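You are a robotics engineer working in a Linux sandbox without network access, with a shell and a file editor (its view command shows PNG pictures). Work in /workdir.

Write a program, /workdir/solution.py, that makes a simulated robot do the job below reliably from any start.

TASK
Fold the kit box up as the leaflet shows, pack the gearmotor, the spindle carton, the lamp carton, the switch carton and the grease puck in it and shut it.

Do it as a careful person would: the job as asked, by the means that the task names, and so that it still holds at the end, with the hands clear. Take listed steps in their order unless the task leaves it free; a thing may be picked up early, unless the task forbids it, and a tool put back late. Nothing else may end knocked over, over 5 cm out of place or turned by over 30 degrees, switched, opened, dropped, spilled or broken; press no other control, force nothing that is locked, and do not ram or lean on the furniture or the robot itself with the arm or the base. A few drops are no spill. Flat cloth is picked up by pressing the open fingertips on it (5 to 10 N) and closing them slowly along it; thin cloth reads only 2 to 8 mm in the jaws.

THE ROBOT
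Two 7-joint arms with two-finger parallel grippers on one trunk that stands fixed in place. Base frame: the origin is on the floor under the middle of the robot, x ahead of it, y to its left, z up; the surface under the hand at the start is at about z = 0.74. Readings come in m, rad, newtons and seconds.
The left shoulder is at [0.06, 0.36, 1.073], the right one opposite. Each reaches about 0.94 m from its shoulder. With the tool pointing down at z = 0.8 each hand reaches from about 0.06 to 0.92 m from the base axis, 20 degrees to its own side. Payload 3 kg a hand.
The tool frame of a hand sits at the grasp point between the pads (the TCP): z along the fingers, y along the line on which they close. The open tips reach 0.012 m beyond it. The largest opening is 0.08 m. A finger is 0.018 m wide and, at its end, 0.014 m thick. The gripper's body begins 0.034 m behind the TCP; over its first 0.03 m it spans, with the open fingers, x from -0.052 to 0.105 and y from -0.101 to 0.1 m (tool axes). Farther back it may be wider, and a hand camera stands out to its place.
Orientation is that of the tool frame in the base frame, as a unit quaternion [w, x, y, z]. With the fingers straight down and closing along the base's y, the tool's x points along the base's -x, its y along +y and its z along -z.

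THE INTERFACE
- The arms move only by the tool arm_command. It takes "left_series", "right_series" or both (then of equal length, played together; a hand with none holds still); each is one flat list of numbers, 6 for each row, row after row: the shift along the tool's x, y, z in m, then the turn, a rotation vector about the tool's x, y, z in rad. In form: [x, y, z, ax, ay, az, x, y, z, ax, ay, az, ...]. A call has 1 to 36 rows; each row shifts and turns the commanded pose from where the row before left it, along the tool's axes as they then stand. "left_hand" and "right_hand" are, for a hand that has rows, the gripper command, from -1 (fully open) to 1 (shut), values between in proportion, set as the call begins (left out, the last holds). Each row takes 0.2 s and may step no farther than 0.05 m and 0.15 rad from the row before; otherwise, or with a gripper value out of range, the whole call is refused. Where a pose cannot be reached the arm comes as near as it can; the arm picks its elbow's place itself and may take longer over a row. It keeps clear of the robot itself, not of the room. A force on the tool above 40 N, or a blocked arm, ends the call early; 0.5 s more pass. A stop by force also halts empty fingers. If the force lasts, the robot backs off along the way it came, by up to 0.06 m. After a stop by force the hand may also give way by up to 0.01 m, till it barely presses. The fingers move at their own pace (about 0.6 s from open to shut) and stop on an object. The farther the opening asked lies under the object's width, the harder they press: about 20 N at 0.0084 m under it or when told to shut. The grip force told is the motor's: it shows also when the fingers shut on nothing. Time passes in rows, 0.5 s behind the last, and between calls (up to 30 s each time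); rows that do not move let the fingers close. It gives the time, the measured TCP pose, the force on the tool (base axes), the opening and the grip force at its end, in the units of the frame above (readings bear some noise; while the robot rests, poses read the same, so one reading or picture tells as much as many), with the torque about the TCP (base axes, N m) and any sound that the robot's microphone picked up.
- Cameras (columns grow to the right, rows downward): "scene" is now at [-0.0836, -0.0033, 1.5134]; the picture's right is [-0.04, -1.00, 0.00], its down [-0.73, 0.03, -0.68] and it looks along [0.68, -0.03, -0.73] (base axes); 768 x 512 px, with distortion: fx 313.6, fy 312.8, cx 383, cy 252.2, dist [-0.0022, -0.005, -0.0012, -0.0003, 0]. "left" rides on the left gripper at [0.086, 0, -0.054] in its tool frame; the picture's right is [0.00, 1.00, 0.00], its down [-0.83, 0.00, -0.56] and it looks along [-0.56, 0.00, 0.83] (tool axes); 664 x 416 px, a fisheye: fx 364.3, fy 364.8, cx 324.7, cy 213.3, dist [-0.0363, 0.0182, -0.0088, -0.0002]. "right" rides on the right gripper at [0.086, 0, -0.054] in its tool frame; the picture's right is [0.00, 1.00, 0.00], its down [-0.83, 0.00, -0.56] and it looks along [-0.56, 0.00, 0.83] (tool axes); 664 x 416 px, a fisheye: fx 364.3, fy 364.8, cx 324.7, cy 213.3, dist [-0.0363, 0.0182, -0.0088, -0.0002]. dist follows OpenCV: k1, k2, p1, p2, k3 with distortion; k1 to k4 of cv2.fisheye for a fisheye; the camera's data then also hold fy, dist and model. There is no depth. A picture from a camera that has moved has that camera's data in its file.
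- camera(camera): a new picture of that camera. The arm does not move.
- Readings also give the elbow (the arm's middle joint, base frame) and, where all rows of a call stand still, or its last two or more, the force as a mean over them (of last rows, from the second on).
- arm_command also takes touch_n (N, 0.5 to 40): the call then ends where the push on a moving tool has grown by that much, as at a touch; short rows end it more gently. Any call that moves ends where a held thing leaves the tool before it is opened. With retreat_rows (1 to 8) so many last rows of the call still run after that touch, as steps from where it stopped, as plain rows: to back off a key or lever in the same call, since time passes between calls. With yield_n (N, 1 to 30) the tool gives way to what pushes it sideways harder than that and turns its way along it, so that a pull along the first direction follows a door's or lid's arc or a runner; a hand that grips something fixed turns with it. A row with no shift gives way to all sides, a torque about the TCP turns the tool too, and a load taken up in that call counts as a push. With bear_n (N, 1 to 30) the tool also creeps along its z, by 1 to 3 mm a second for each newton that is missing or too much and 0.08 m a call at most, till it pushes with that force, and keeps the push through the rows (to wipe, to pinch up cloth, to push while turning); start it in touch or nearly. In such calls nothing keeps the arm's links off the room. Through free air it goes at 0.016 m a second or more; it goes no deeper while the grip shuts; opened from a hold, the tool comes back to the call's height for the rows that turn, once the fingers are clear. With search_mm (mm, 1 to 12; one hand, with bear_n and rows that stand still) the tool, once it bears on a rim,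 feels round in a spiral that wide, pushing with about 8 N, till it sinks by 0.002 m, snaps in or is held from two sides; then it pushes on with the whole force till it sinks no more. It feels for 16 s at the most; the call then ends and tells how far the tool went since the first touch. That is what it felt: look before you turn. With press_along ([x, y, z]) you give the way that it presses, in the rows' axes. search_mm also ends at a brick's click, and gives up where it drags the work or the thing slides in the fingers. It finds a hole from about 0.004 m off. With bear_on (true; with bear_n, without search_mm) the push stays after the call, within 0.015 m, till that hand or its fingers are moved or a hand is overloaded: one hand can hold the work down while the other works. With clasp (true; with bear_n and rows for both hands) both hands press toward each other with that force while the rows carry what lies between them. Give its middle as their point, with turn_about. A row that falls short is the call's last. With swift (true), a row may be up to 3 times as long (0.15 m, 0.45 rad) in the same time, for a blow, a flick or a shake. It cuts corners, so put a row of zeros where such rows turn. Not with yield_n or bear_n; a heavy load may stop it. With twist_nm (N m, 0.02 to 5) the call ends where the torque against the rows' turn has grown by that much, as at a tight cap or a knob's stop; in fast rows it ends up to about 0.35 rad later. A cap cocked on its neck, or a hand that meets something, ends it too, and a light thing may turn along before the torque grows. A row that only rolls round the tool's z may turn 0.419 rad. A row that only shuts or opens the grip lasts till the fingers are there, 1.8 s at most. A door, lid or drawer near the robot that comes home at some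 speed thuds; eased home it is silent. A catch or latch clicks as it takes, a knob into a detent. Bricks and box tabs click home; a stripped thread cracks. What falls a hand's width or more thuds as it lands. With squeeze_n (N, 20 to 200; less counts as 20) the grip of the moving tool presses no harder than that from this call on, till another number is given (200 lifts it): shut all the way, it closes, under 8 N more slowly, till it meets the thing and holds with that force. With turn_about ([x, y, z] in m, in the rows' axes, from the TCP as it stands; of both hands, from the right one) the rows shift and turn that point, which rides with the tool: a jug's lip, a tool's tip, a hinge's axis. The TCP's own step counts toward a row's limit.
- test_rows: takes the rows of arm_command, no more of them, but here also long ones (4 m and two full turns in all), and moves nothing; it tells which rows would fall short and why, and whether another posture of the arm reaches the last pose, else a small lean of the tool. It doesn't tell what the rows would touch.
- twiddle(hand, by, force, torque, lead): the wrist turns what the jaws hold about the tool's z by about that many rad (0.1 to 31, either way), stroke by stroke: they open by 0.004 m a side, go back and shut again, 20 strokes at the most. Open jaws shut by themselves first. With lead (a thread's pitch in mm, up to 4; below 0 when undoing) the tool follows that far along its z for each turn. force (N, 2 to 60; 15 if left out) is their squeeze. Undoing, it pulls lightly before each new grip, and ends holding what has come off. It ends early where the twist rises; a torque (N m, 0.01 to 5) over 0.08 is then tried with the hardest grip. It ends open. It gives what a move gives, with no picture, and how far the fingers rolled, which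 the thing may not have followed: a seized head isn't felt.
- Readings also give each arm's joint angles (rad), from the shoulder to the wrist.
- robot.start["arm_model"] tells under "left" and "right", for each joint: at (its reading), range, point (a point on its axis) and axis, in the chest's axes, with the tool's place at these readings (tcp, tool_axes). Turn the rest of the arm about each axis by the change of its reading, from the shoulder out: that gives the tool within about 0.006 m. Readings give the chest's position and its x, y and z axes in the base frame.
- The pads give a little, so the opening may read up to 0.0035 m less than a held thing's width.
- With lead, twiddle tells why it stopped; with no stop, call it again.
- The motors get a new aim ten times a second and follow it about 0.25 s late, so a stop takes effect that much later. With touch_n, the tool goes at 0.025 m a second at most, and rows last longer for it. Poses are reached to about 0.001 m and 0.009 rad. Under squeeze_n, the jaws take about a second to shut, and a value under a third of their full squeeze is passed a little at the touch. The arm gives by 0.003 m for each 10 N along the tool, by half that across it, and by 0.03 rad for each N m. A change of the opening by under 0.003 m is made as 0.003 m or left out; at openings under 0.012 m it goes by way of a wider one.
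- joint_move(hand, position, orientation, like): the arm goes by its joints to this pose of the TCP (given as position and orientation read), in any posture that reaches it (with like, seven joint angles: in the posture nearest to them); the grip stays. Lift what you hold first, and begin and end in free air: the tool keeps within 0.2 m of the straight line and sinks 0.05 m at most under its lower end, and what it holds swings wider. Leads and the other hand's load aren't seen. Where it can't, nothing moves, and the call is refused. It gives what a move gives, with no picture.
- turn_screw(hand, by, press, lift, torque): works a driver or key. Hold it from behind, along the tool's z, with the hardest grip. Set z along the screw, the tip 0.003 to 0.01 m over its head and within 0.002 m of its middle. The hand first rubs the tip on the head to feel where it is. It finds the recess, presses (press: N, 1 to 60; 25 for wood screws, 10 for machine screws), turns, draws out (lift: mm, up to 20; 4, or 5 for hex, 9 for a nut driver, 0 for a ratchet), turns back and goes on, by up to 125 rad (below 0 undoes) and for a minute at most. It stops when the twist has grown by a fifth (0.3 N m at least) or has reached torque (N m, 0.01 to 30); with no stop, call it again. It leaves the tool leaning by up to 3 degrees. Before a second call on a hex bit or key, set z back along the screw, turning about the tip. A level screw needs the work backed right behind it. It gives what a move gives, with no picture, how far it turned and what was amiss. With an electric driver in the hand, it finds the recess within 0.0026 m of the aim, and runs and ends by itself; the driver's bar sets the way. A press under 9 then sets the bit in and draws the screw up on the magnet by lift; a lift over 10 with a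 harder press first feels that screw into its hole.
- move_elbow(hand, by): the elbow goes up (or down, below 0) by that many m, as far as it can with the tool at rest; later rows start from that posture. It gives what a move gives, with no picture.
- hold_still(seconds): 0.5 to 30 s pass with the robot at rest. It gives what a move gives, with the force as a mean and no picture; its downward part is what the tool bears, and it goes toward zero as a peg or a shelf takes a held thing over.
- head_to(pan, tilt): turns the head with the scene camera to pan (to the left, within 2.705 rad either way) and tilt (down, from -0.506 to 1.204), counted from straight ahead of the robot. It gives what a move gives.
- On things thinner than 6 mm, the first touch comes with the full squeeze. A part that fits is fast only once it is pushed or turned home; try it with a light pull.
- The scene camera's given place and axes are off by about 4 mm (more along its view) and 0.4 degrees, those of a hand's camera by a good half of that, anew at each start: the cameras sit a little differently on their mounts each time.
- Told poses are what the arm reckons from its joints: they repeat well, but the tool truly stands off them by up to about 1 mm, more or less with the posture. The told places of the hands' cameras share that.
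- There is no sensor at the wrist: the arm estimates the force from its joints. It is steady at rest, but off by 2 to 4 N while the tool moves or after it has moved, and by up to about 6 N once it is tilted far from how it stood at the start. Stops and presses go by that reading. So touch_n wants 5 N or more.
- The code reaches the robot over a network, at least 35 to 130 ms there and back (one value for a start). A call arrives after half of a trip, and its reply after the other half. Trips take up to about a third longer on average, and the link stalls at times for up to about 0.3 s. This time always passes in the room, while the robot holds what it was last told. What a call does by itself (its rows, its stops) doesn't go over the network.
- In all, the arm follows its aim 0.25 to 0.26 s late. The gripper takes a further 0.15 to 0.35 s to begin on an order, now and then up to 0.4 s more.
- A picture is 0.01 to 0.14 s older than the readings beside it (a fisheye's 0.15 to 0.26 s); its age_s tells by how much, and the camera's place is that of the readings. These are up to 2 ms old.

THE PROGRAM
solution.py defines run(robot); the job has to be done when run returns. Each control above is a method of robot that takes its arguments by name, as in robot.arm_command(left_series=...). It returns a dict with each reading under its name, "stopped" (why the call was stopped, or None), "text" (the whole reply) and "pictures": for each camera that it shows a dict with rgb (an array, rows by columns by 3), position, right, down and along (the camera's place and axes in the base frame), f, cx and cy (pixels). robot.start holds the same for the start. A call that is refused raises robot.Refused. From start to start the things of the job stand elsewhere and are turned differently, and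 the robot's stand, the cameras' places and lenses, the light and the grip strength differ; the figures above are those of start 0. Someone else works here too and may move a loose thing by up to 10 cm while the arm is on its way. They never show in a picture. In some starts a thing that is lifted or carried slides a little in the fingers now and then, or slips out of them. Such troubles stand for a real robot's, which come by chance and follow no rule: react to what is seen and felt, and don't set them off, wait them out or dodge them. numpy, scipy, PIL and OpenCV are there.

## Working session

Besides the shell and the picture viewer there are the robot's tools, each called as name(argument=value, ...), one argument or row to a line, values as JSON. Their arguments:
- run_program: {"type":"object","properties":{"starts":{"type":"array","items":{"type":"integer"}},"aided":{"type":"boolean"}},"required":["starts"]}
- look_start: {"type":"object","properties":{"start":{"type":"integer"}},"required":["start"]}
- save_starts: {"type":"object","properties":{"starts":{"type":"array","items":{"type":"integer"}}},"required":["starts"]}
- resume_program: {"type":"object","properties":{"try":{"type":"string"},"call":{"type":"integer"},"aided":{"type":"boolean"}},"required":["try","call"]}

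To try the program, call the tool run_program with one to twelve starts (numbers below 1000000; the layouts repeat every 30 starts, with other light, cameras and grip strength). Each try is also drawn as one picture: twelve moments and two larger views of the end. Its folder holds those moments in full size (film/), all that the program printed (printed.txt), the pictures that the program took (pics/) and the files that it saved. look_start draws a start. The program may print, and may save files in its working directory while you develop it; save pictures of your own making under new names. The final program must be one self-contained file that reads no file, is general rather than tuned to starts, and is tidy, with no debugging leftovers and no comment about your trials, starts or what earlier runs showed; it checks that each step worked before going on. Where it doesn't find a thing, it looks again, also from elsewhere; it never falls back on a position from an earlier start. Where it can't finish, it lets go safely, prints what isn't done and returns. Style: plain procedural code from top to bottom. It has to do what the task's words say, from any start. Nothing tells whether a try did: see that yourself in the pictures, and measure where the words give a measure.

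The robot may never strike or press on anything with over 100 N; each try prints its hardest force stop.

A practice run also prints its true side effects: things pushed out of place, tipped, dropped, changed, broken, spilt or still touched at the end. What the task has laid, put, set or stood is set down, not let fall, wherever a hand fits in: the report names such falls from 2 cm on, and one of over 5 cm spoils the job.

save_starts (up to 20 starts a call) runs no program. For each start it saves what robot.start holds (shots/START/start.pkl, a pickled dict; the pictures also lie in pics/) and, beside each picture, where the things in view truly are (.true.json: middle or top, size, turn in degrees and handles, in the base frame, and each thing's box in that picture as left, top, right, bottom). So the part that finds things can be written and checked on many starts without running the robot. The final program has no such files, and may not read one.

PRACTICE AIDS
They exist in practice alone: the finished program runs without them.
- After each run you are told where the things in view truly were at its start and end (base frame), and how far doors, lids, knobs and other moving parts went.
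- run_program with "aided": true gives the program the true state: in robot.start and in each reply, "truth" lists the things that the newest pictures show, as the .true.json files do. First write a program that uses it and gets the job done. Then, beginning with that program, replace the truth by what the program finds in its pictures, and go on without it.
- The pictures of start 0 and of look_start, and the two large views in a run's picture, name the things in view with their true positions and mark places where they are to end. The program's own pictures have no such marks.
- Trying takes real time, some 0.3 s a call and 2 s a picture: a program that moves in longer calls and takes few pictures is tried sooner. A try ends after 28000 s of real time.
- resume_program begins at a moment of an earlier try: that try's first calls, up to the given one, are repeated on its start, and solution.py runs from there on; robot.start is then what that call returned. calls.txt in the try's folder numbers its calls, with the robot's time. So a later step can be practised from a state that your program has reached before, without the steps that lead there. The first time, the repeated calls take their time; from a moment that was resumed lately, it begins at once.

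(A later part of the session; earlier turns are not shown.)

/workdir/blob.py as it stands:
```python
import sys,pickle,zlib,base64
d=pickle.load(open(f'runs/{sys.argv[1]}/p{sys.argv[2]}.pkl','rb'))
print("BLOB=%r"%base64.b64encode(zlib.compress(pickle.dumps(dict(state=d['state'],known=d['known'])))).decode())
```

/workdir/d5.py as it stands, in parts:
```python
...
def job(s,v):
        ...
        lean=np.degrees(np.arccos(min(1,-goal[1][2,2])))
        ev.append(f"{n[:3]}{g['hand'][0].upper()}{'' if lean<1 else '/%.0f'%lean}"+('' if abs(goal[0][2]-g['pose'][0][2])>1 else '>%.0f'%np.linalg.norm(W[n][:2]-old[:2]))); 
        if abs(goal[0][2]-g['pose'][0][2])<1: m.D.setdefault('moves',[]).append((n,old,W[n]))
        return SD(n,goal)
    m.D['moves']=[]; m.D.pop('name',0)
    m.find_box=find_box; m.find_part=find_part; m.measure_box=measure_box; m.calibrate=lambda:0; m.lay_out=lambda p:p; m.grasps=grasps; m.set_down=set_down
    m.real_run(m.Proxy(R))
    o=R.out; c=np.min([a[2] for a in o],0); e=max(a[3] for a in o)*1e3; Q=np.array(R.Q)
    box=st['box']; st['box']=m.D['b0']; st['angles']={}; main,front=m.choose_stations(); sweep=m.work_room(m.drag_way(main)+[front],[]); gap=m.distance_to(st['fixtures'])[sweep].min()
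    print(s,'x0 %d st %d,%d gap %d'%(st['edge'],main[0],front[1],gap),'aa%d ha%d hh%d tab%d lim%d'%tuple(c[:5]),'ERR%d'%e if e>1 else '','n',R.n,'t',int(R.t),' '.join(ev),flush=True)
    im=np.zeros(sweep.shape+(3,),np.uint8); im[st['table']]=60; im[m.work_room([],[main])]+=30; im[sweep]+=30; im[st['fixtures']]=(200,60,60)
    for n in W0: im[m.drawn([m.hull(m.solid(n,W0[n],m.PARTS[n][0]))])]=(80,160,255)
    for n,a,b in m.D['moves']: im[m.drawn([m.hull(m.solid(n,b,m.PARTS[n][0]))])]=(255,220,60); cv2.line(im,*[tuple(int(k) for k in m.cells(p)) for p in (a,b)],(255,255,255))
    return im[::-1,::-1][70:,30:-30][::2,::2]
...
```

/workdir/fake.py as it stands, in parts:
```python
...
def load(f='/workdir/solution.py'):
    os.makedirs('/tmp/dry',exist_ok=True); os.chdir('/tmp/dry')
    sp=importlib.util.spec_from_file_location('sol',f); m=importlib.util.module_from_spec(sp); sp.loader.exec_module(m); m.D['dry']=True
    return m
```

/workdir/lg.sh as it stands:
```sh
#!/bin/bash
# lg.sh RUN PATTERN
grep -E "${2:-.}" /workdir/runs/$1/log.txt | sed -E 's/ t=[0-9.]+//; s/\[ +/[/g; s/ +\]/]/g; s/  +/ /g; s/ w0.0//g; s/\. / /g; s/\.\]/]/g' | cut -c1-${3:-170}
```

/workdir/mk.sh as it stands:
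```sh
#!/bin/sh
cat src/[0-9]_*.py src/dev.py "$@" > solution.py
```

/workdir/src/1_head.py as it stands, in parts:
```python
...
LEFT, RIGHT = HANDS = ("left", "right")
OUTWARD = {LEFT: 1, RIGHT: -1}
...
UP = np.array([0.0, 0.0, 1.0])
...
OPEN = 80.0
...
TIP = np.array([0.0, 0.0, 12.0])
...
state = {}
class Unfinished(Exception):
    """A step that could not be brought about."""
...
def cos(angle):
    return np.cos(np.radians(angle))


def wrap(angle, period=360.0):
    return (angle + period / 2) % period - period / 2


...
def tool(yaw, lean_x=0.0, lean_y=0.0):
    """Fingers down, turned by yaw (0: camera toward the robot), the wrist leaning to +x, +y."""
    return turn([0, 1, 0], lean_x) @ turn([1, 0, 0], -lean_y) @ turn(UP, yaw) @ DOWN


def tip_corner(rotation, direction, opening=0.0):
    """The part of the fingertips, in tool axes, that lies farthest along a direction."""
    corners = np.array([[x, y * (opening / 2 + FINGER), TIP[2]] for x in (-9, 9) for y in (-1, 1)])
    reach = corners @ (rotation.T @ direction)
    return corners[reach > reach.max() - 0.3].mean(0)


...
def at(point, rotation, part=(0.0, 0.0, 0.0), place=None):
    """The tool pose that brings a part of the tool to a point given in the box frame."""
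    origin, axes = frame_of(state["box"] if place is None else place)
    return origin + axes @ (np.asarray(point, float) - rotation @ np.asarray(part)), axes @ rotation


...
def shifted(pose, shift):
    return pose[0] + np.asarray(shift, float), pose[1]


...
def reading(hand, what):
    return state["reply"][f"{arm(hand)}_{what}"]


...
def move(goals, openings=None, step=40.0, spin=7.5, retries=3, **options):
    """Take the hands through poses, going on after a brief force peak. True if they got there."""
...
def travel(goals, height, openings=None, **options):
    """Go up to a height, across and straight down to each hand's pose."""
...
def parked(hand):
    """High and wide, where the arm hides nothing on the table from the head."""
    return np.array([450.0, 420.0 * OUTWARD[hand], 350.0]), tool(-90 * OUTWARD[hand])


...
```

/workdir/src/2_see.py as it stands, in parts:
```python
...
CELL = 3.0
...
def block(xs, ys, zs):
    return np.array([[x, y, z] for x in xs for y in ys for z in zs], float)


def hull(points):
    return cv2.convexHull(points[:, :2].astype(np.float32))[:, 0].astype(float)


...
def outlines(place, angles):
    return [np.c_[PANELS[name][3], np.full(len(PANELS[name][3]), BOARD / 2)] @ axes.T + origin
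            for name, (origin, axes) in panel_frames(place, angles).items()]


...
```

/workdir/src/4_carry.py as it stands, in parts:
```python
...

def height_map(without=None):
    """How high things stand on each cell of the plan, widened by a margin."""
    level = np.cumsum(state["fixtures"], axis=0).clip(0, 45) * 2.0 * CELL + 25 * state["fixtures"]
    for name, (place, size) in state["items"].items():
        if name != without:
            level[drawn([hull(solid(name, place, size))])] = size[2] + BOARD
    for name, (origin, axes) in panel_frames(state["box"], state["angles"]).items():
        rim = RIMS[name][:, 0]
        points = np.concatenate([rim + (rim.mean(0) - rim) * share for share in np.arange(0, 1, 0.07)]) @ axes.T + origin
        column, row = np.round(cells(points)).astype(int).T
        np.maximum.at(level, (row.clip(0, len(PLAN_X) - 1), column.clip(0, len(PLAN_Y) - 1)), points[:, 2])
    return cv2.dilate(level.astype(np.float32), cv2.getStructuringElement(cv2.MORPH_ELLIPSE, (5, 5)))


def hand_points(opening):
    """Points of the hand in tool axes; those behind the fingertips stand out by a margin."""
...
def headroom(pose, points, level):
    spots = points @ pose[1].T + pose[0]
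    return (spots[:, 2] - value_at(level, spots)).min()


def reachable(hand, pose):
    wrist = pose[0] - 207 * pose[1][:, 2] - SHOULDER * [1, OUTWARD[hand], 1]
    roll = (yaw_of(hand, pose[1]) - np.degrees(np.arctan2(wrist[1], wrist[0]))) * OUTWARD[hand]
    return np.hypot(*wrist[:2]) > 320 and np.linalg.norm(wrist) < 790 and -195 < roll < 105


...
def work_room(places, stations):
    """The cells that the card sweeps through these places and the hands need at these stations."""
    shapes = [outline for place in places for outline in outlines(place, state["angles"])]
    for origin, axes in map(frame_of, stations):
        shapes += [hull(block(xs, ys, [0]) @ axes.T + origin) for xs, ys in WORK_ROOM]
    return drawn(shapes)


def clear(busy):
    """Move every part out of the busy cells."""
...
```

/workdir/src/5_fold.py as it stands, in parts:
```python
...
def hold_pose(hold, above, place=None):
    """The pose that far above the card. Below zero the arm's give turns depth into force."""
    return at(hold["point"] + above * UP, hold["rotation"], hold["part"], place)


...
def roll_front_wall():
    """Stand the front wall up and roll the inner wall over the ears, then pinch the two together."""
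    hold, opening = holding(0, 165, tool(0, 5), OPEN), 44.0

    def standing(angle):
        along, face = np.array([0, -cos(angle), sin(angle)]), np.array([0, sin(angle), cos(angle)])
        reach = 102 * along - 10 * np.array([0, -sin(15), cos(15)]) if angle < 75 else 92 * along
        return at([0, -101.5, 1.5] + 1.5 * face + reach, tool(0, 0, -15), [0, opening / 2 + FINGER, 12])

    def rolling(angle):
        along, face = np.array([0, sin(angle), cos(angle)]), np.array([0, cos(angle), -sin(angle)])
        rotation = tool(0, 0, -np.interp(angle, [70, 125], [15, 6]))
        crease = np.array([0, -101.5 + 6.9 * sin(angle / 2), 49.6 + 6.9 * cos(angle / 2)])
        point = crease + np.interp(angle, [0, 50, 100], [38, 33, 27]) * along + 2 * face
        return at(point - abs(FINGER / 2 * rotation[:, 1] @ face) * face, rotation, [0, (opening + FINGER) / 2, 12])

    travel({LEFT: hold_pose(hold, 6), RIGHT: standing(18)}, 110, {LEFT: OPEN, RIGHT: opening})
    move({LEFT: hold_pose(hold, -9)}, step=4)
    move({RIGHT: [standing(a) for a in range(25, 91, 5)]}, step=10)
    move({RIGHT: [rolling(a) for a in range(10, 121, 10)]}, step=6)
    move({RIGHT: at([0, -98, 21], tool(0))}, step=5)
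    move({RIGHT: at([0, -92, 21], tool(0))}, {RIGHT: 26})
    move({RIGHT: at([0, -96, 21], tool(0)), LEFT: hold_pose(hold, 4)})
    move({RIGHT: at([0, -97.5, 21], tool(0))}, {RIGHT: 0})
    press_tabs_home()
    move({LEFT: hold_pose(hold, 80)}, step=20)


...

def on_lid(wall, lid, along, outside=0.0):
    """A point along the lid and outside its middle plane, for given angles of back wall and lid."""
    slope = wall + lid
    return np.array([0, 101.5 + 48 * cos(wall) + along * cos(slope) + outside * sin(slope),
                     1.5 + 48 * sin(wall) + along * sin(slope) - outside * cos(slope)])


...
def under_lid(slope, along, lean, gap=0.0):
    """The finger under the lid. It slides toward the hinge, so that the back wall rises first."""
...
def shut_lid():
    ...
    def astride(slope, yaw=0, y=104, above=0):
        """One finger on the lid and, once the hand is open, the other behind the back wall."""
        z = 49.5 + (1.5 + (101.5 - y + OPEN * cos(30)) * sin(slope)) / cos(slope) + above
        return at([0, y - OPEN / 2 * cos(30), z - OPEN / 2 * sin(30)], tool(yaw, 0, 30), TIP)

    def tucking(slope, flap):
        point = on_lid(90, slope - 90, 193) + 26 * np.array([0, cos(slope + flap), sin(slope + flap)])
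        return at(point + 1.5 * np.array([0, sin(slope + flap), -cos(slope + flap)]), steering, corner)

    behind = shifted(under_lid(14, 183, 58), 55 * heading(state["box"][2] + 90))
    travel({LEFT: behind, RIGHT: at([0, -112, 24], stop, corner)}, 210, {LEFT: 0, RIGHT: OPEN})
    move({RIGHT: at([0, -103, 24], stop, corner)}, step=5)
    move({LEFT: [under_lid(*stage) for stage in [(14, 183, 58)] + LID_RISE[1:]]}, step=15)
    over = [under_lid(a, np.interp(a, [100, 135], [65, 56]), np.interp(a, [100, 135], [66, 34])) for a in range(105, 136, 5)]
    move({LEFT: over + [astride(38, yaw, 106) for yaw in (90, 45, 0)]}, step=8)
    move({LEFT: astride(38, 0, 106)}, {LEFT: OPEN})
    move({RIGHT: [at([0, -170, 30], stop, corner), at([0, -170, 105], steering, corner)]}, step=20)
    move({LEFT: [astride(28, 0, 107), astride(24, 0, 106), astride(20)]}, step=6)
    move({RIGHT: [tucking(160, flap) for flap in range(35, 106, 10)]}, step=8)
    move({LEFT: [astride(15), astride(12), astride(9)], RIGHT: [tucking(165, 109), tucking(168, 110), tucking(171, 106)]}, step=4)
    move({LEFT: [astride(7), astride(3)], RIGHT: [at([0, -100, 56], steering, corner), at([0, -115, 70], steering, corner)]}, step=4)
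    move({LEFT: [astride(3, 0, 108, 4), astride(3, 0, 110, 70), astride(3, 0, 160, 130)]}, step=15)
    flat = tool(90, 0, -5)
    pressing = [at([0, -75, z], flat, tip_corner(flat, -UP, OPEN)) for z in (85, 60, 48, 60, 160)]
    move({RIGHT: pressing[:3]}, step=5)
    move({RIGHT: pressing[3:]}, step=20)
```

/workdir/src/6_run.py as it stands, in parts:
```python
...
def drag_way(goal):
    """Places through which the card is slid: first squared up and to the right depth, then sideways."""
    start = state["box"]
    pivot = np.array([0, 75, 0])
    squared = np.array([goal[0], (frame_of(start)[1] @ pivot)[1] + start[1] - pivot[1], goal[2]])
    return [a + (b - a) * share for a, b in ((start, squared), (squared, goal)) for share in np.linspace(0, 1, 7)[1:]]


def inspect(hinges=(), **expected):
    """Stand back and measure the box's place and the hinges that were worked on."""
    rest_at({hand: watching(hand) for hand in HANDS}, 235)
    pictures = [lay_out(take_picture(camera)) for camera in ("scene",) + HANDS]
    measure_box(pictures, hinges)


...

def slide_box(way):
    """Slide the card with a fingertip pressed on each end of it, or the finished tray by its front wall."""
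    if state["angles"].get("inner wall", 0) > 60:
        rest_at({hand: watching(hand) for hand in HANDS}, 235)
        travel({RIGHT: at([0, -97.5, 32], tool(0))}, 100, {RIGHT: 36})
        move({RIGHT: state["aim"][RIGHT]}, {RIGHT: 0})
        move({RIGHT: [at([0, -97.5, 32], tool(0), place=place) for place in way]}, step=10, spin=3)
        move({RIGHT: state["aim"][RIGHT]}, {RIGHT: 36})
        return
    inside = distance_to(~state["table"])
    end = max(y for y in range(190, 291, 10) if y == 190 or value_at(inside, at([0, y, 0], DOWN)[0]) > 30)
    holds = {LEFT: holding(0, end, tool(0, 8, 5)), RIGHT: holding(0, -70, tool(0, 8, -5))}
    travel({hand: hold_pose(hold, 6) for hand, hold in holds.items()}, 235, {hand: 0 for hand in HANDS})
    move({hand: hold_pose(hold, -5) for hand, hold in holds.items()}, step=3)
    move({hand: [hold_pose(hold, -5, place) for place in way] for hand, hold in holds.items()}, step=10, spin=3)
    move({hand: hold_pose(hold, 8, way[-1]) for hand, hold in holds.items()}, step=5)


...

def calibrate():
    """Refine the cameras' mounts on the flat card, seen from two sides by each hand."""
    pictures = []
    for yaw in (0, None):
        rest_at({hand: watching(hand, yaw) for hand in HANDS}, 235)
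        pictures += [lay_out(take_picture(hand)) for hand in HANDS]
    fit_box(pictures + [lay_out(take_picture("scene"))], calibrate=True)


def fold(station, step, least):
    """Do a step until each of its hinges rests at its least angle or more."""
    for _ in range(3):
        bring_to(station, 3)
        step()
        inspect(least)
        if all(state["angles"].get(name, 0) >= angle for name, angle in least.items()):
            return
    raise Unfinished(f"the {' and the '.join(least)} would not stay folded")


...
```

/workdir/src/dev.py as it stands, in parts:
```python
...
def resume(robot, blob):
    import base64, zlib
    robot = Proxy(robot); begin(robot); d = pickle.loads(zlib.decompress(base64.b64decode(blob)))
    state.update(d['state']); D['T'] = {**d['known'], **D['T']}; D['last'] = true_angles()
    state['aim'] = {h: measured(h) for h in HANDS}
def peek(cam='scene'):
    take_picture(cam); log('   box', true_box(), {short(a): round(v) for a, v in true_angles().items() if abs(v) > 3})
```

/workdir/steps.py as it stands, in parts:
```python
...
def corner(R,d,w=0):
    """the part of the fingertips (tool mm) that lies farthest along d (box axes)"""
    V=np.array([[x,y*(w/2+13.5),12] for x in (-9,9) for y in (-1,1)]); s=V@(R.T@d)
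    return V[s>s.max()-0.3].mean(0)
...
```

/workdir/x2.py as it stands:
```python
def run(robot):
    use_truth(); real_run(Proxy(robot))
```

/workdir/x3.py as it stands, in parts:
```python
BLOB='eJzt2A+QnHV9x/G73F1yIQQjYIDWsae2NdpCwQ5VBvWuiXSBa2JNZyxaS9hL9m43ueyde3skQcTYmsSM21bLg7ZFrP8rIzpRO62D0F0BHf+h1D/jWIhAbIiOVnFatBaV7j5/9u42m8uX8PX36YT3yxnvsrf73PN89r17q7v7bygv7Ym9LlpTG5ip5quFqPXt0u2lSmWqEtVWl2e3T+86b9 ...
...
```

```bash
cd /workdir && ./lg.sh 058_start4 "DRAG" 130
```

```text
DRAG [-40 0 0] lean 8 open 0 depth 5 step 10 -> [-25 0 1] calls 1
DRAG [40 0 0] lean 8 open 0 depth 5 step 10 -> [24 -1 -2] calls 4
DRAG [-40 0 0] lean -8 open 0 depth 5 step 10 -> [-23 0 1] calls 1
DRAG [40 0 0] lean -8 open 0 depth 5 step 10 -> [21 -1 -1] calls 4
DRAG [-40 0 0] lean 8 open 12 depth 5 step 10 -> [-27 0 0] calls 1
DRAG [40 0 0] lean 8 open 12 depth 5 step 10 -> [23 0 -1] calls 4
DRAG [-40 0 0] lean 0 open 12 depth 5 step 10 -> [-25 -1 0] calls 3
DRAG [40 0 0] lean 0 open 12 depth 5 step 10 -> [16 -2 -1] calls 4
DRAG [-40 0 0] lean 20 open 12 depth 5 step 10 -> [-29 0 1] calls 1
DRAG [40 0 0] lean 20 open 12 depth 5 step 10 -> [25 0 -1] calls 4
DRAG [-40 0 0] lean 8 open 12 depth 3 step 10 -> [-25 1 0] calls 1
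DRAG [40 0 0] lean 8 open 12 depth 3 step 10 -> [17 -1 -1] calls 4
DRAG [-40 0 0] lean 8 open 12 depth 5 step 4 -> [-28 1 1] calls 1
DRAG [40 0 0] lean 8 open 12 depth 5 step 4 -> [34 -1 -1] calls 3
DRAG [-40 0 0] lean 8 open 12 depth 5 step 25 -> [-25 0 1] calls 2
DRAG [40 0 0] lean 8 open 12 depth 5 step 25 -> [29 -1 -2] calls 4
DRAG [-40 0 0] lean 20 open 12 depth 9 step 10 -> [-31 0 1] calls 2
DRAG [40 0 0] lean 20 open 12 depth 9 step 10 -> [18 -1 -2] calls 4
DRAG [0 40 0] lean 8 open 12 depth 5 step 10 -> [2 31 0] calls 3
DRAG [0 -40 0] lean 8 open 12 depth 5 step 10 -> [6 -30 0] calls 4
DRAG [0 0 10] lean 8 open 12 depth 5 step 10 -> [1 -1 5] calls 2
DRAG [0 0 -10] lean 8 open 12 depth 5 step 10 -> [2 -1 -6] calls 2
DRAG [0 40 0] lean -8 open 12 depth 5 step 10 -> [3 31 0] calls 2
DRAG [0 -40 0] lean -8 open 12 depth 5 step 10 -> [4 -30 0] calls 2
DRAG [0 0 10] lean -8 open 12 depth 5 step 10 -> [0 -1 6] calls 4
DRAG [0 0 -10] lean -8 open 12 depth 5 step 10 -> [1 0 -7] calls 3
```

```bash
cd /workdir
python3 - <<'E'
import re
p='/workdir/src/6_run.py'; s=open(p).read()
a=s.index('def slide_box(way):'); b=s.index('def calibrate():')
s=s[:a]+'''def cage(side, place, off=0.0):
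    """Fingertips just over the table, in the notch beside the lid and in the opposite front corner."""
    return {LEFT: at([side * (129.5 + 16 * off), 166 + 7 * off, 0.6], tool(0), TIP, place),
            RIGHT: at([-side * (102 + 9 * off), -171.7 - 9 * off, 0.6], tool(0), TIP, place)}


def slide_flat_card(way):
    """Push the card along by its edges, as far as the hands can follow it. Gives the place it got to."""
    level, points = fixture_heights(), hand_points(0)[18:]

    def within_reach(side):
        places = []
        for place in [state["box"]] + way:
            if not all(reachable(hand, pose) and reachable(hand, shifted(pose, 60 * UP))
                       and headroom(pose, points, level) > 0 for hand, pose in cage(side, place, 1).items()):
                break
            places.append(place)
        return places, side

    places, side = max(within_reach(-1), within_reach(1), key=lambda option: len(option[0]))
    if not places:
        raise Unfinished("the flat box is out of reach")
    outside = cage(side, places[0], 1)
    travel({hand: shifted(pose, 10 * UP) for hand, pose in outside.items()}, 150, {hand: 0 for hand in HANDS})
    move({hand: [pose, cage(side, places[0])[hand]] for hand, pose in outside.items()}, step=4)
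    move({hand: [cage(side, place)[hand] for place in places] for hand in HANDS}, step=10, spin=3)
    move({hand: [pose, shifted(pose, 20 * UP)] for hand, pose in cage(side, places[-1], 0.5).items()}, step=6)
    return places[-1]


def slide_by_side(way):
    """Slide the box along by its standing near side."""
    grips = [at([-97.5, 0, 32], tool(90), place=place) for place in [state["box"]] + way]
    travel({RIGHT: grips[0], LEFT: parked(LEFT)}, 200, {RIGHT: 44})
    move({RIGHT: grips[0]}, {RIGHT: 0})
    move({RIGHT: grips[1:]}, step=10, spin=3)
    move({RIGHT: grips[-1]}, {RIGHT: 44})
    return way[-1]


def bring_to(station, slack=1.0):
    """Slide the box to a station, unless it is there."""
    for _ in range(4):
        if (abs(state["box"] - station) < slack * np.array([5, 10, 2.5])).all():
            return
        way = drag_way(station)
        clear(work_room(way, [station]))
        slide = slide_by_side if state["angles"].get("near side", 0) > 60 else slide_flat_card
        state["box"], state["station"] = slide(way), station
        inspect()
        slack += 0.5
    raise Unfinished("the box could not be slid to where the hands can work on it")


'''+s[b:]
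s=s.replace('''        bring_to(station, 3)
        step()''','''        if state["angles"].get("near side", 0) > 60:
            bring_to(station, 2)
        step()''')
open(p,'w').write(s)
p='/workdir/src/4_carry.py'; s=open(p).read()
s=s.replace('''def height_map(without=None):
    """How high things stand on each cell of the plan, widened by a margin."""
    level = np.cumsum(state["fixtures"], axis=0).clip(0, 45) * 2.0 * CELL + 25 * state["fixtures"]
''','''def fixture_heights():
    """The leaflet leans back from its foot."""
    return np.cumsum(state["fixtures"], axis=0).clip(0, 45) * 2.0 * CELL + 25 * state["fixtures"]


def height_map(without=None):
    """How high things stand on each cell of the plan, widened by a margin."""
    level = fixture_heights()
''')
s=s.replace('''    shapes = [outline for place in places for outline in outlines(place, state["angles"])]
''','''    shapes = [outline for place in places for outline in outlines(place, state["angles"])]
    for origin, axes in map(frame_of, places):
        shapes.append(hull(np.r_[block((-160, 160), (150, 200), [0]), block((-125, 125), [-205], [0])] @ axes.T + origin))
''')
open(p,'w').write(s)
p='/workdir/src/5_fold.py'; s=open(p).read()
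a=s.index('    move({RIGHT: at([0, -98, 21], tool(0))}, step=5)'); b=s.index('def on_lid(')
s=s[:a]+'''    move({RIGHT: astride_wall(-98, 23)}, step=5)
    move({RIGHT: astride_wall(-92, 23)}, {RIGHT: 26})
    for _ in range(3):
        if lock_front_wall(hold):
            break
    else:
        move({RIGHT: astride_wall(-105, 23)}, {RIGHT: OPEN})
    move({RIGHT: shifted(state["aim"][RIGHT], 80 * UP), LEFT: hold_pose(hold, 80)}, step=15)


def astride_wall(y, z):
    return at([0, y, z], tool(0))


def lock_front_wall(hold):
    """Pinch the double wall shut and press it down until its tabs click into their slots.

    The tabs rub on the base, so the arm helps the grip by pulling against the hand that pins the card.
    """
    state["heard"] = ""
    move({RIGHT: astride_wall(-94, 23), LEFT: hold_pose(hold, -9)}, {RIGHT: 0}, step=4)
    for y in range(-96, -115, -2):
        if reading(RIGHT, "width") < 0.0105:
            break
        move({RIGHT: astride_wall(y, 23)})
    move({RIGHT: astride_wall(-97.5, 23), LEFT: hold_pose(hold, 4)}, step=4)
    if reading(RIGHT, "width") > 0.012:
        return False
    move({RIGHT: [astride_wall(-97.5, 6), astride_wall(-97.5, 12)]}, step=3)
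    move({RIGHT: astride_wall(-97.5, 12)}, {RIGHT: 30})
    move({RIGHT: [astride_wall(-97.5, 6)] * 2 + [astride_wall(-97.5, 23)]}, step=2)
    return "click" in state["heard"]


'''+s[b:]
open(p,'w').write(s)
E
sed -i 's/sweep=m.work_room/sweep=m.work_room/' d5.py; ./mk.sh x2.py; ls /tmp/lay.pkl; (time python3 d5.py "range(0,15)" 0 a > /tmp/o1.txt 2>&1 &  python3 d5.py "range(15,30)" 0 b > /tmp/o2.txt 2>&1; wait); cut -c1-150 /tmp/o1.txt /tmp/o2.txt
```

```text
/tmp/lay.pkl
0 x0 381 st 561,-110 gap 32 aa24 ha45 hh11 tab13 lim19  n 325 t 611 greL>97 geaL>77 geaL spiR/12>33 spiR lamR swiR greL
1 x0 327 st 552,-98 gap 47 aa25 ha45 hh10 tab13 lim17  n 348 t 629 swiL>96 greR>66 geaR>18 geaR spiL lamL swiL greR
2 x0 387 st 567,-110 gap 39 aa24 ha45 hh10 tab13 lim21  n 349 t 639 greR>34 lamL>61 spiL>102 swiL>55 geaR/12>13 geaR spiL lamL swiL greR
3 x0 381 st 566,-110 gap 42 aa24 ha45 hh11 tab13 lim21  n 328 t 623 greL>59 spiR>96 geaL>65 geaL spiR lamR swiR greL
4 x0 381 st 566,-110 gap 120 aa24 ha45 hh11 tab13 lim20  n 353 t 648 greL>79 lamR>37 spiR>52 geaL>53 geaL spiR lamR swiR>23 swiR greL
5 x0 477 st 587,-110 gap 111 aa25 ha41 hh11 tab13 lim26  n 341 t 612 spiR>39 geaL spiR lamR/22>86 lamR swiR/22>195 swiR greL
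6 x0 279 st 484,-3 gap 19 aa24 ha45 hh11 tab13 lim8  n 390 t 689 greL>132 geaL>193 lamR>50 geaL spiR/12>150 spiR lamR swiR greL
7 x0 381 st 566,-110 gap 18 aa24 ha45 hh11 tab13 lim20  n 343 t 615 swiR>29 spiR>154 lamR>101 geaL spiR lamR swiR greL
8 x0 423 st 583,-110 gap 81 aa24 ha45 hh11 tab13 lim25  n 333 t 627 greL>203 lamR>19 geaL>21 geaL spiR lamR swiR/12>52 swiR greL
9 x0 432 st 592,-110 gap 105 aa25 ha41 hh11 tab13 lim28  n 348 t 640 greL>30 spiR>100 swiR>184 lamR>81 geaL>201 geaL spiR lamR swiR greL
10 x0 390 st 565,-110 gap 54 aa24 ha45 hh11 tab13 lim20  n 346 t 625 greL>72 spiR>156 lamR>92 geaL spiR lamR swiR greL
11 x0 426 st 586,-110 gap 36 aa25 ha41 hh11 tab13 lim26  n 319 t 604 swiR>69 spiR>46 geaL>97 geaL spiR lamR swiR greL
12 x0 435 st 595,-110 gap 93 aa24 ha41 hh11 tab13 lim29  n 337 t 607 lamR>55 swiR>163 geaL spiR/22>124 spiR lamR swiR greL
13 x0 423 st 583,-110 gap 51 aa25 ha41 hh11 tab13 lim25  n 356 t 630 greL>123 geaL>101 spiR>42 swiR>51 geaL spiR lamR swiR greL
14 x0 429 st 589,-110 gap 44 aa25 ha41 hh11 tab13 lim27  n 356 t 635 spiR>61 geaL>65 greL>76 lamR>247 geaL spiR lamR swiR greL
15 x0 429 st 589,-110 gap 48 aa25 ha41 hh11 tab13 lim27  n 336 t 632 lamR>108 swiR>51 geaL>222 geaL spiR/22>228 spiR lamR swiR greL
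16 x0 324 st 434,66 gap 30 aa21 ha45 hh11 tab13 lim10  n 373 t 674 greL>47 geaL>36 lamR/12>168 geaL spiR lamR swiR greL
Not finished: the flat box is out of reach
17 x0 474 st 584,-110 gap 87 aa304 ha307 hh999 tab50 lim42  n 72 t 93 greL>292 lamR>77 spiR>314 geaL>140 swiR>29
Not finished: no grip on the lamp carton is within reach
18 x0 477 st 587,-110 gap 78 aa25 ha41 hh11 tab13 lim26  n 241 t 475 spiR>91 geaL>25 geaL spiR
19 x0 387 st 567,-110 gap 18 aa24 ha45 hh11 tab13 lim20  n 339 t 629 lamR>91 spiR>38 swiR>257 geaL>70 geaL spiR lamR swiR greL
20 x0 327 st 567,-110 gap 75 aa24 ha45 hh11 tab13 lim12  n 328 t 627 greL>23 swiR>90 geaL>54 geaL spiR lamR swiR greL
21 x0 432 st 592,-110 gap 68 aa25 ha41 hh11 tab13 lim28  n 372 t 665 lamR>128 greL>30 spiR>300 geaL>245 swiR>185 geaL spiR lamR swiR greL
22 x0 432 st 592,-110 gap 114 aa25 ha41 hh11 tab13 lim28  n 342 t 617 greL>155 lamR>100 spiR>161 geaL spiR lamR swiR greL
23 x0 381 st 566,-110 gap 57 aa24 ha45 hh11 tab13 lim20  n 362 t 641 lamR>102 spiR>71 geaL>262 swiR>83 geaL spiR lamR swiR greL
24 x0 324 st 564,-110 gap 81 aa24 ha45 hh11 tab13 lim12  n 346 t 627 greL>87 spiR>73 lamR>230 geaL spiR lamR swiR greL
25 x0 381 st 566,-110 gap 21 aa24 ha43 hh10 tab13 lim20  n 339 t 641 spiL>197 greR>103 geaR>218 lamL>155 geaR spiL lamL swiL greR
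26 x0 276 st 496,-20 gap 42 aa20 ha44 hh11 tab13 lim3  n 368 t 686 lamR>148 geaL>184 spiR/12>236 greL/22>232 geaL spiR lamR swiR greL
27 x0 387 st 567,-110 gap 26 aa24 ha45 hh11 tab13 lim20  n 361 t 638 greL>241 geaL>10 lamR>140 swiR>106 geaL spiR lamR swiR greL
28 x0 387 st 562,-110 gap 44 aa24 ha45 hh11 tab13 lim19  n 345 t 625 spiR>129 swiR>20 lamR>121 geaL spiR lamR swiR greL
29 x0 342 st 567,-110 gap 76 aa24 ha45 hh11 tab13 lim14  n 329 t 627 greL>85 swiR>69 geaL>148 geaL spiR lamR swiR greL
real	0m57.933s
user	0m56.945s
sys	0m0.356s
```

```bash
cd /workdir && cat > /tmp/q.py <<'E'
import sys; sys.path.insert(0,'/workdir')
from fake import *
m=load(); L=pickle.load(open('/tmp/lay.pkl','rb')); st=m.state
for s in range(30):
    d=L[s]; T=d['T']; b=T['kit box']; mir=1 if m.cos(b['yaw'])>0 else -1; fl=(lambda a:a) if mir>0 else (lambda a:a[:,::-1])
    st.update(mirror=np.array([1.,mir,1]),edge=d['edge'],table=fl(d['table']),fixtures=fl(d['fix']).copy(),box=np.array([b['centre'][0]*1e3,b['centre'][1]*1e3*mir,b['yaw'] if mir>0 else m.wrap(180-b['yaw'])]),angles={})
    level=m.fixture_heights(); pts=m.hand_points(0)[18:]; o=''
    for side in(-1,1):
        o+=' |'
        for h,p in m.cage(side,st['box'],1).items():
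            w=p[0]-207*p[1][:,2]-m.SHOULDER*[1,m.OUTWARD[h],1]
            o+=f" {h[0]} r{np.linalg.norm(w):.0f} room{m.headroom(p,pts,level):.0f} in{p[0][0]-d['edge']:.0f}"
    print(s,st['box'].round(),o)
E
python3 /tmp/q.py
```

```text
0 [569. -83. -26.]  | l r519 room23 in133 r r546 room23 in209 | l r805 room-26 in395 r r385 room23 in9
1 [570. -65.  25.]  | l r463 room23 in38 r r719 room23 in420 | l r616 room23 in302 r r506 room23 in219
2 [ 596. -163.   15.]  | l r539 room23 in24 r r701 room4 in363 | l r716 room23 in305 r r489 room23 in149
3 [565. -38. -26.]  | l r497 room23 in129 r r549 room23 in205 | l r783 room23 in391 r r403 room23 in5
4 [ 568. -111.    3.]  | l r481 room23 in33 r r643 room23 in307 | l r716 room23 in323 r r427 room23 in86
5 [682. -32.  16.]  | l r522 room23 in17 r r808 room23 in362 | l r747 room23 in297 r r589 room23 in148
6 [ 500. -148.   14.]  | l r469 room23 in38 r r606 room-54 in372 | l r630 room23 in320 r r393 room23 in157
7 [646. -87.  23.]  | l r529 room23 in63 r r782 room-72 in438 | l r701 room23 in331 r r569 room23 in233
8 [ 558. -183.   -6.]  | l r527 room23 in8 r r600 room23 in227 | l r774 room23 in298 r r386 room23 in6
9 [631.  27. -13.]  | l r499 room23 in96 r r675 room23 in267 | l r785 room23 in380 r r497 room23 in50
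10 [565.  -5.  42.]  | l r451 room23 in-49 r r776 room-30 in378 | l r529 room23 in167 r r574 room23 in213
11 [689. -69.  19.]  | l r548 room23 in69 r r816 room-32 in427 | l r752 room23 in344 r r600 room23 in217
12 [676.   9.  -1.]  | l r518 room23 in99 r r756 room23 in349 | l r794 room23 in389 r r549 room23 in127
13 [ 666. -117.   24.]  | l r564 room23 in40 r r799 room10 in418 | l r726 room23 in306 r r590 room23 in215
14 [645. -25.  52.]  | l r544 room23 in-10 r r862 room-78 in427 | l r574 room23 in169 r r682 room23 in290
15 [619.   3. -24.]  | l r528 room23 in127 r r617 room23 in218 | l r813 room23 in393 r r468 room23 in15
16 [ 472. -198.   13.]  | l r495 room23 in-33 r r572 room23 in297 | l r637 room-2 in251 r r365 room23 in80
17 [735. -54.   2.]  | l r590 room23 in110 r r811 room23 in378 | l r855 room23 in400 r r594 room23 in156
18 [641. -73.  12.]  | l r511 room23 in-14 r r748 room23 in310 | l r735 room23 in270 r r530 room23 in93
19 [557.  -3. -24.]  | l r472 room23 in107 r r557 room23 in198 | l r757 room-6 in373 r r416 room23 in-5
20 [ 493. -102.   10.]  | l r425 room23 in-7 r r593 room23 in307 | l r618 room23 in279 r r378 room23 in88
21 [580.  54. -22.]  | l r473 room23 in78 r r603 room23 in183 | l r756 room23 in348 r r467 room23 in-23
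22 [ 662. -103.    7.]  | l r547 room23 in65 r r748 room23 in362 | l r783 room23 in353 r r530 room23 in142
23 [600. -57.  -9.]  | l r492 room23 in102 r r641 room23 in300 | l r768 room23 in390 r r441 room23 in81
24 [528. -38.  15.]  | l r406 room23 in19 r r656 room23 in358 | l r607 room23 in300 r r439 room23 in144
25 [693. -53.   0.]  | l r555 room23 in166 r r763 room23 in423 | l r823 room-62 in458 r r549 room23 in201
26 [505. -73.  11.]  | l r412 room23 in53 r r613 room16 in372 | l r613 room23 in339 r r397 room23 in155
27 [ 613. -106.   -4.]  | l r519 room23 in93 r r664 room23 in324 | l r781 room-26 in383 r r452 room23 in103
28 [580.  30.  24.]  | l r408 room23 in-10 r r754 room23 in368 | l r604 room23 in256 r r536 room23 in165
29 [ 512. -147.  -18.]  | l r486 room23 in85 r r514 room23 in220 | l r760 room23 in362 r r321 room23 in9
```

```bash
cd /workdir && python3 - <<'E'
p='/workdir/src/6_run.py'; s=open(p).read()
a=s.index('    return {LEFT: at([side * (129.5'); b=s.index('def slide_flat_card')
s=s[:a]+'''    points = {LEFT: [side * (120.5 + 16 * off), 166 + 7 * off, 0.6], RIGHT: [-side * (93 + 9 * off), -171.7 - 9 * off, 0.6]}
    rotations = {hand: tool(0, -10 * np.sign(point[0])) for hand, point in points.items()}
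    return {hand: at(points[hand], rotation, tip_corner(rotation, -UP), place) for hand, rotation in rotations.items()}


'''+s[b:]
open(p,'w').write(s)
E
./mk.sh x2.py; python3 d5.py "[17,14,10,6]" 0 a | cut -c1-150
```

```text
17 x0 474 st 584,-110 gap 87 aa23 ha45 hh11 tab13 lim26  n 370 t 658 greL>292 lamR>77 spiR>314 geaL>140 swiR>29 geaL spiR lamR swiR greL
14 x0 429 st 589,-110 gap 44 aa25 ha41 hh11 tab13 lim14  n 358 t 638 spiR>61 geaL>65 greL>76 lamR>247 geaL spiR lamR swiR greL
10 x0 390 st 565,-110 gap 54 aa24 ha45 hh11 tab13 lim20  n 347 t 627 greL>72 spiR>156 lamR>92 geaL spiR lamR swiR greL
6 x0 279 st 484,-3 gap 19 aa24 ha45 hh11 tab13 lim9  n 381 t 674 greL>132 geaL>193 lamR>50 geaL spiR/12>150 spiR lamR swiR greL
```

```bash
cd /workdir && python3 - <<'E'
p='/workdir/src/5_fold.py'; s=open(p).read()
a=s.index('    def tucking(slope, flap):'); b=s.index('    behind = shifted(under_lid(14')
s=s[:a]+'''    def shoehorn(y, z):
        return at([0, y, z], steering, corner)

'''+s[b:]
a=s.index('    move({RIGHT: [at([0, -170, 30], stop, corner)'); b=s.index('    move({LEFT: [astride(3, 0, 108, 4)')
s=s[:a]+'''    move({RIGHT: [at([0, -170, 30], stop, corner), shoehorn(-170, 72)]}, step=20)
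    move({LEFT: [astride(28, 0, 107), astride(24, 0, 106), astride(20)]}, step=6)
    move({RIGHT: [shoehorn(-135, 72), shoehorn(-86, 70)]}, step=6)
    move({LEFT: [astride(14), astride(8), astride(2)], RIGHT: [shoehorn(y, 54.5) for y in (-86, -86, -88)]}, step=3)
    move({LEFT: astride(3), RIGHT: [shoehorn(-100, 56), shoehorn(-115, 70)]}, step=4)
'''+s[b:]
open(p,'w').write(s)
E
./mk.sh x2.py; python3 d5.py "[4,16]" 0 a | cut -c1-150
```

```text
4 x0 381 st 566,-110 gap 120 aa24 ha45 hh11 tab13 lim20  n 353 t 648 greL>79 lamR>37 spiR>52 geaL>53 geaL spiR lamR swiR>23 swiR greL
16 x0 324 st 434,66 gap 30 aa17 ha45 hh11 tab13 lim10  n 372 t 673 greL>47 geaL>36 lamR/12>168 geaL spiR lamR swiR greL
```

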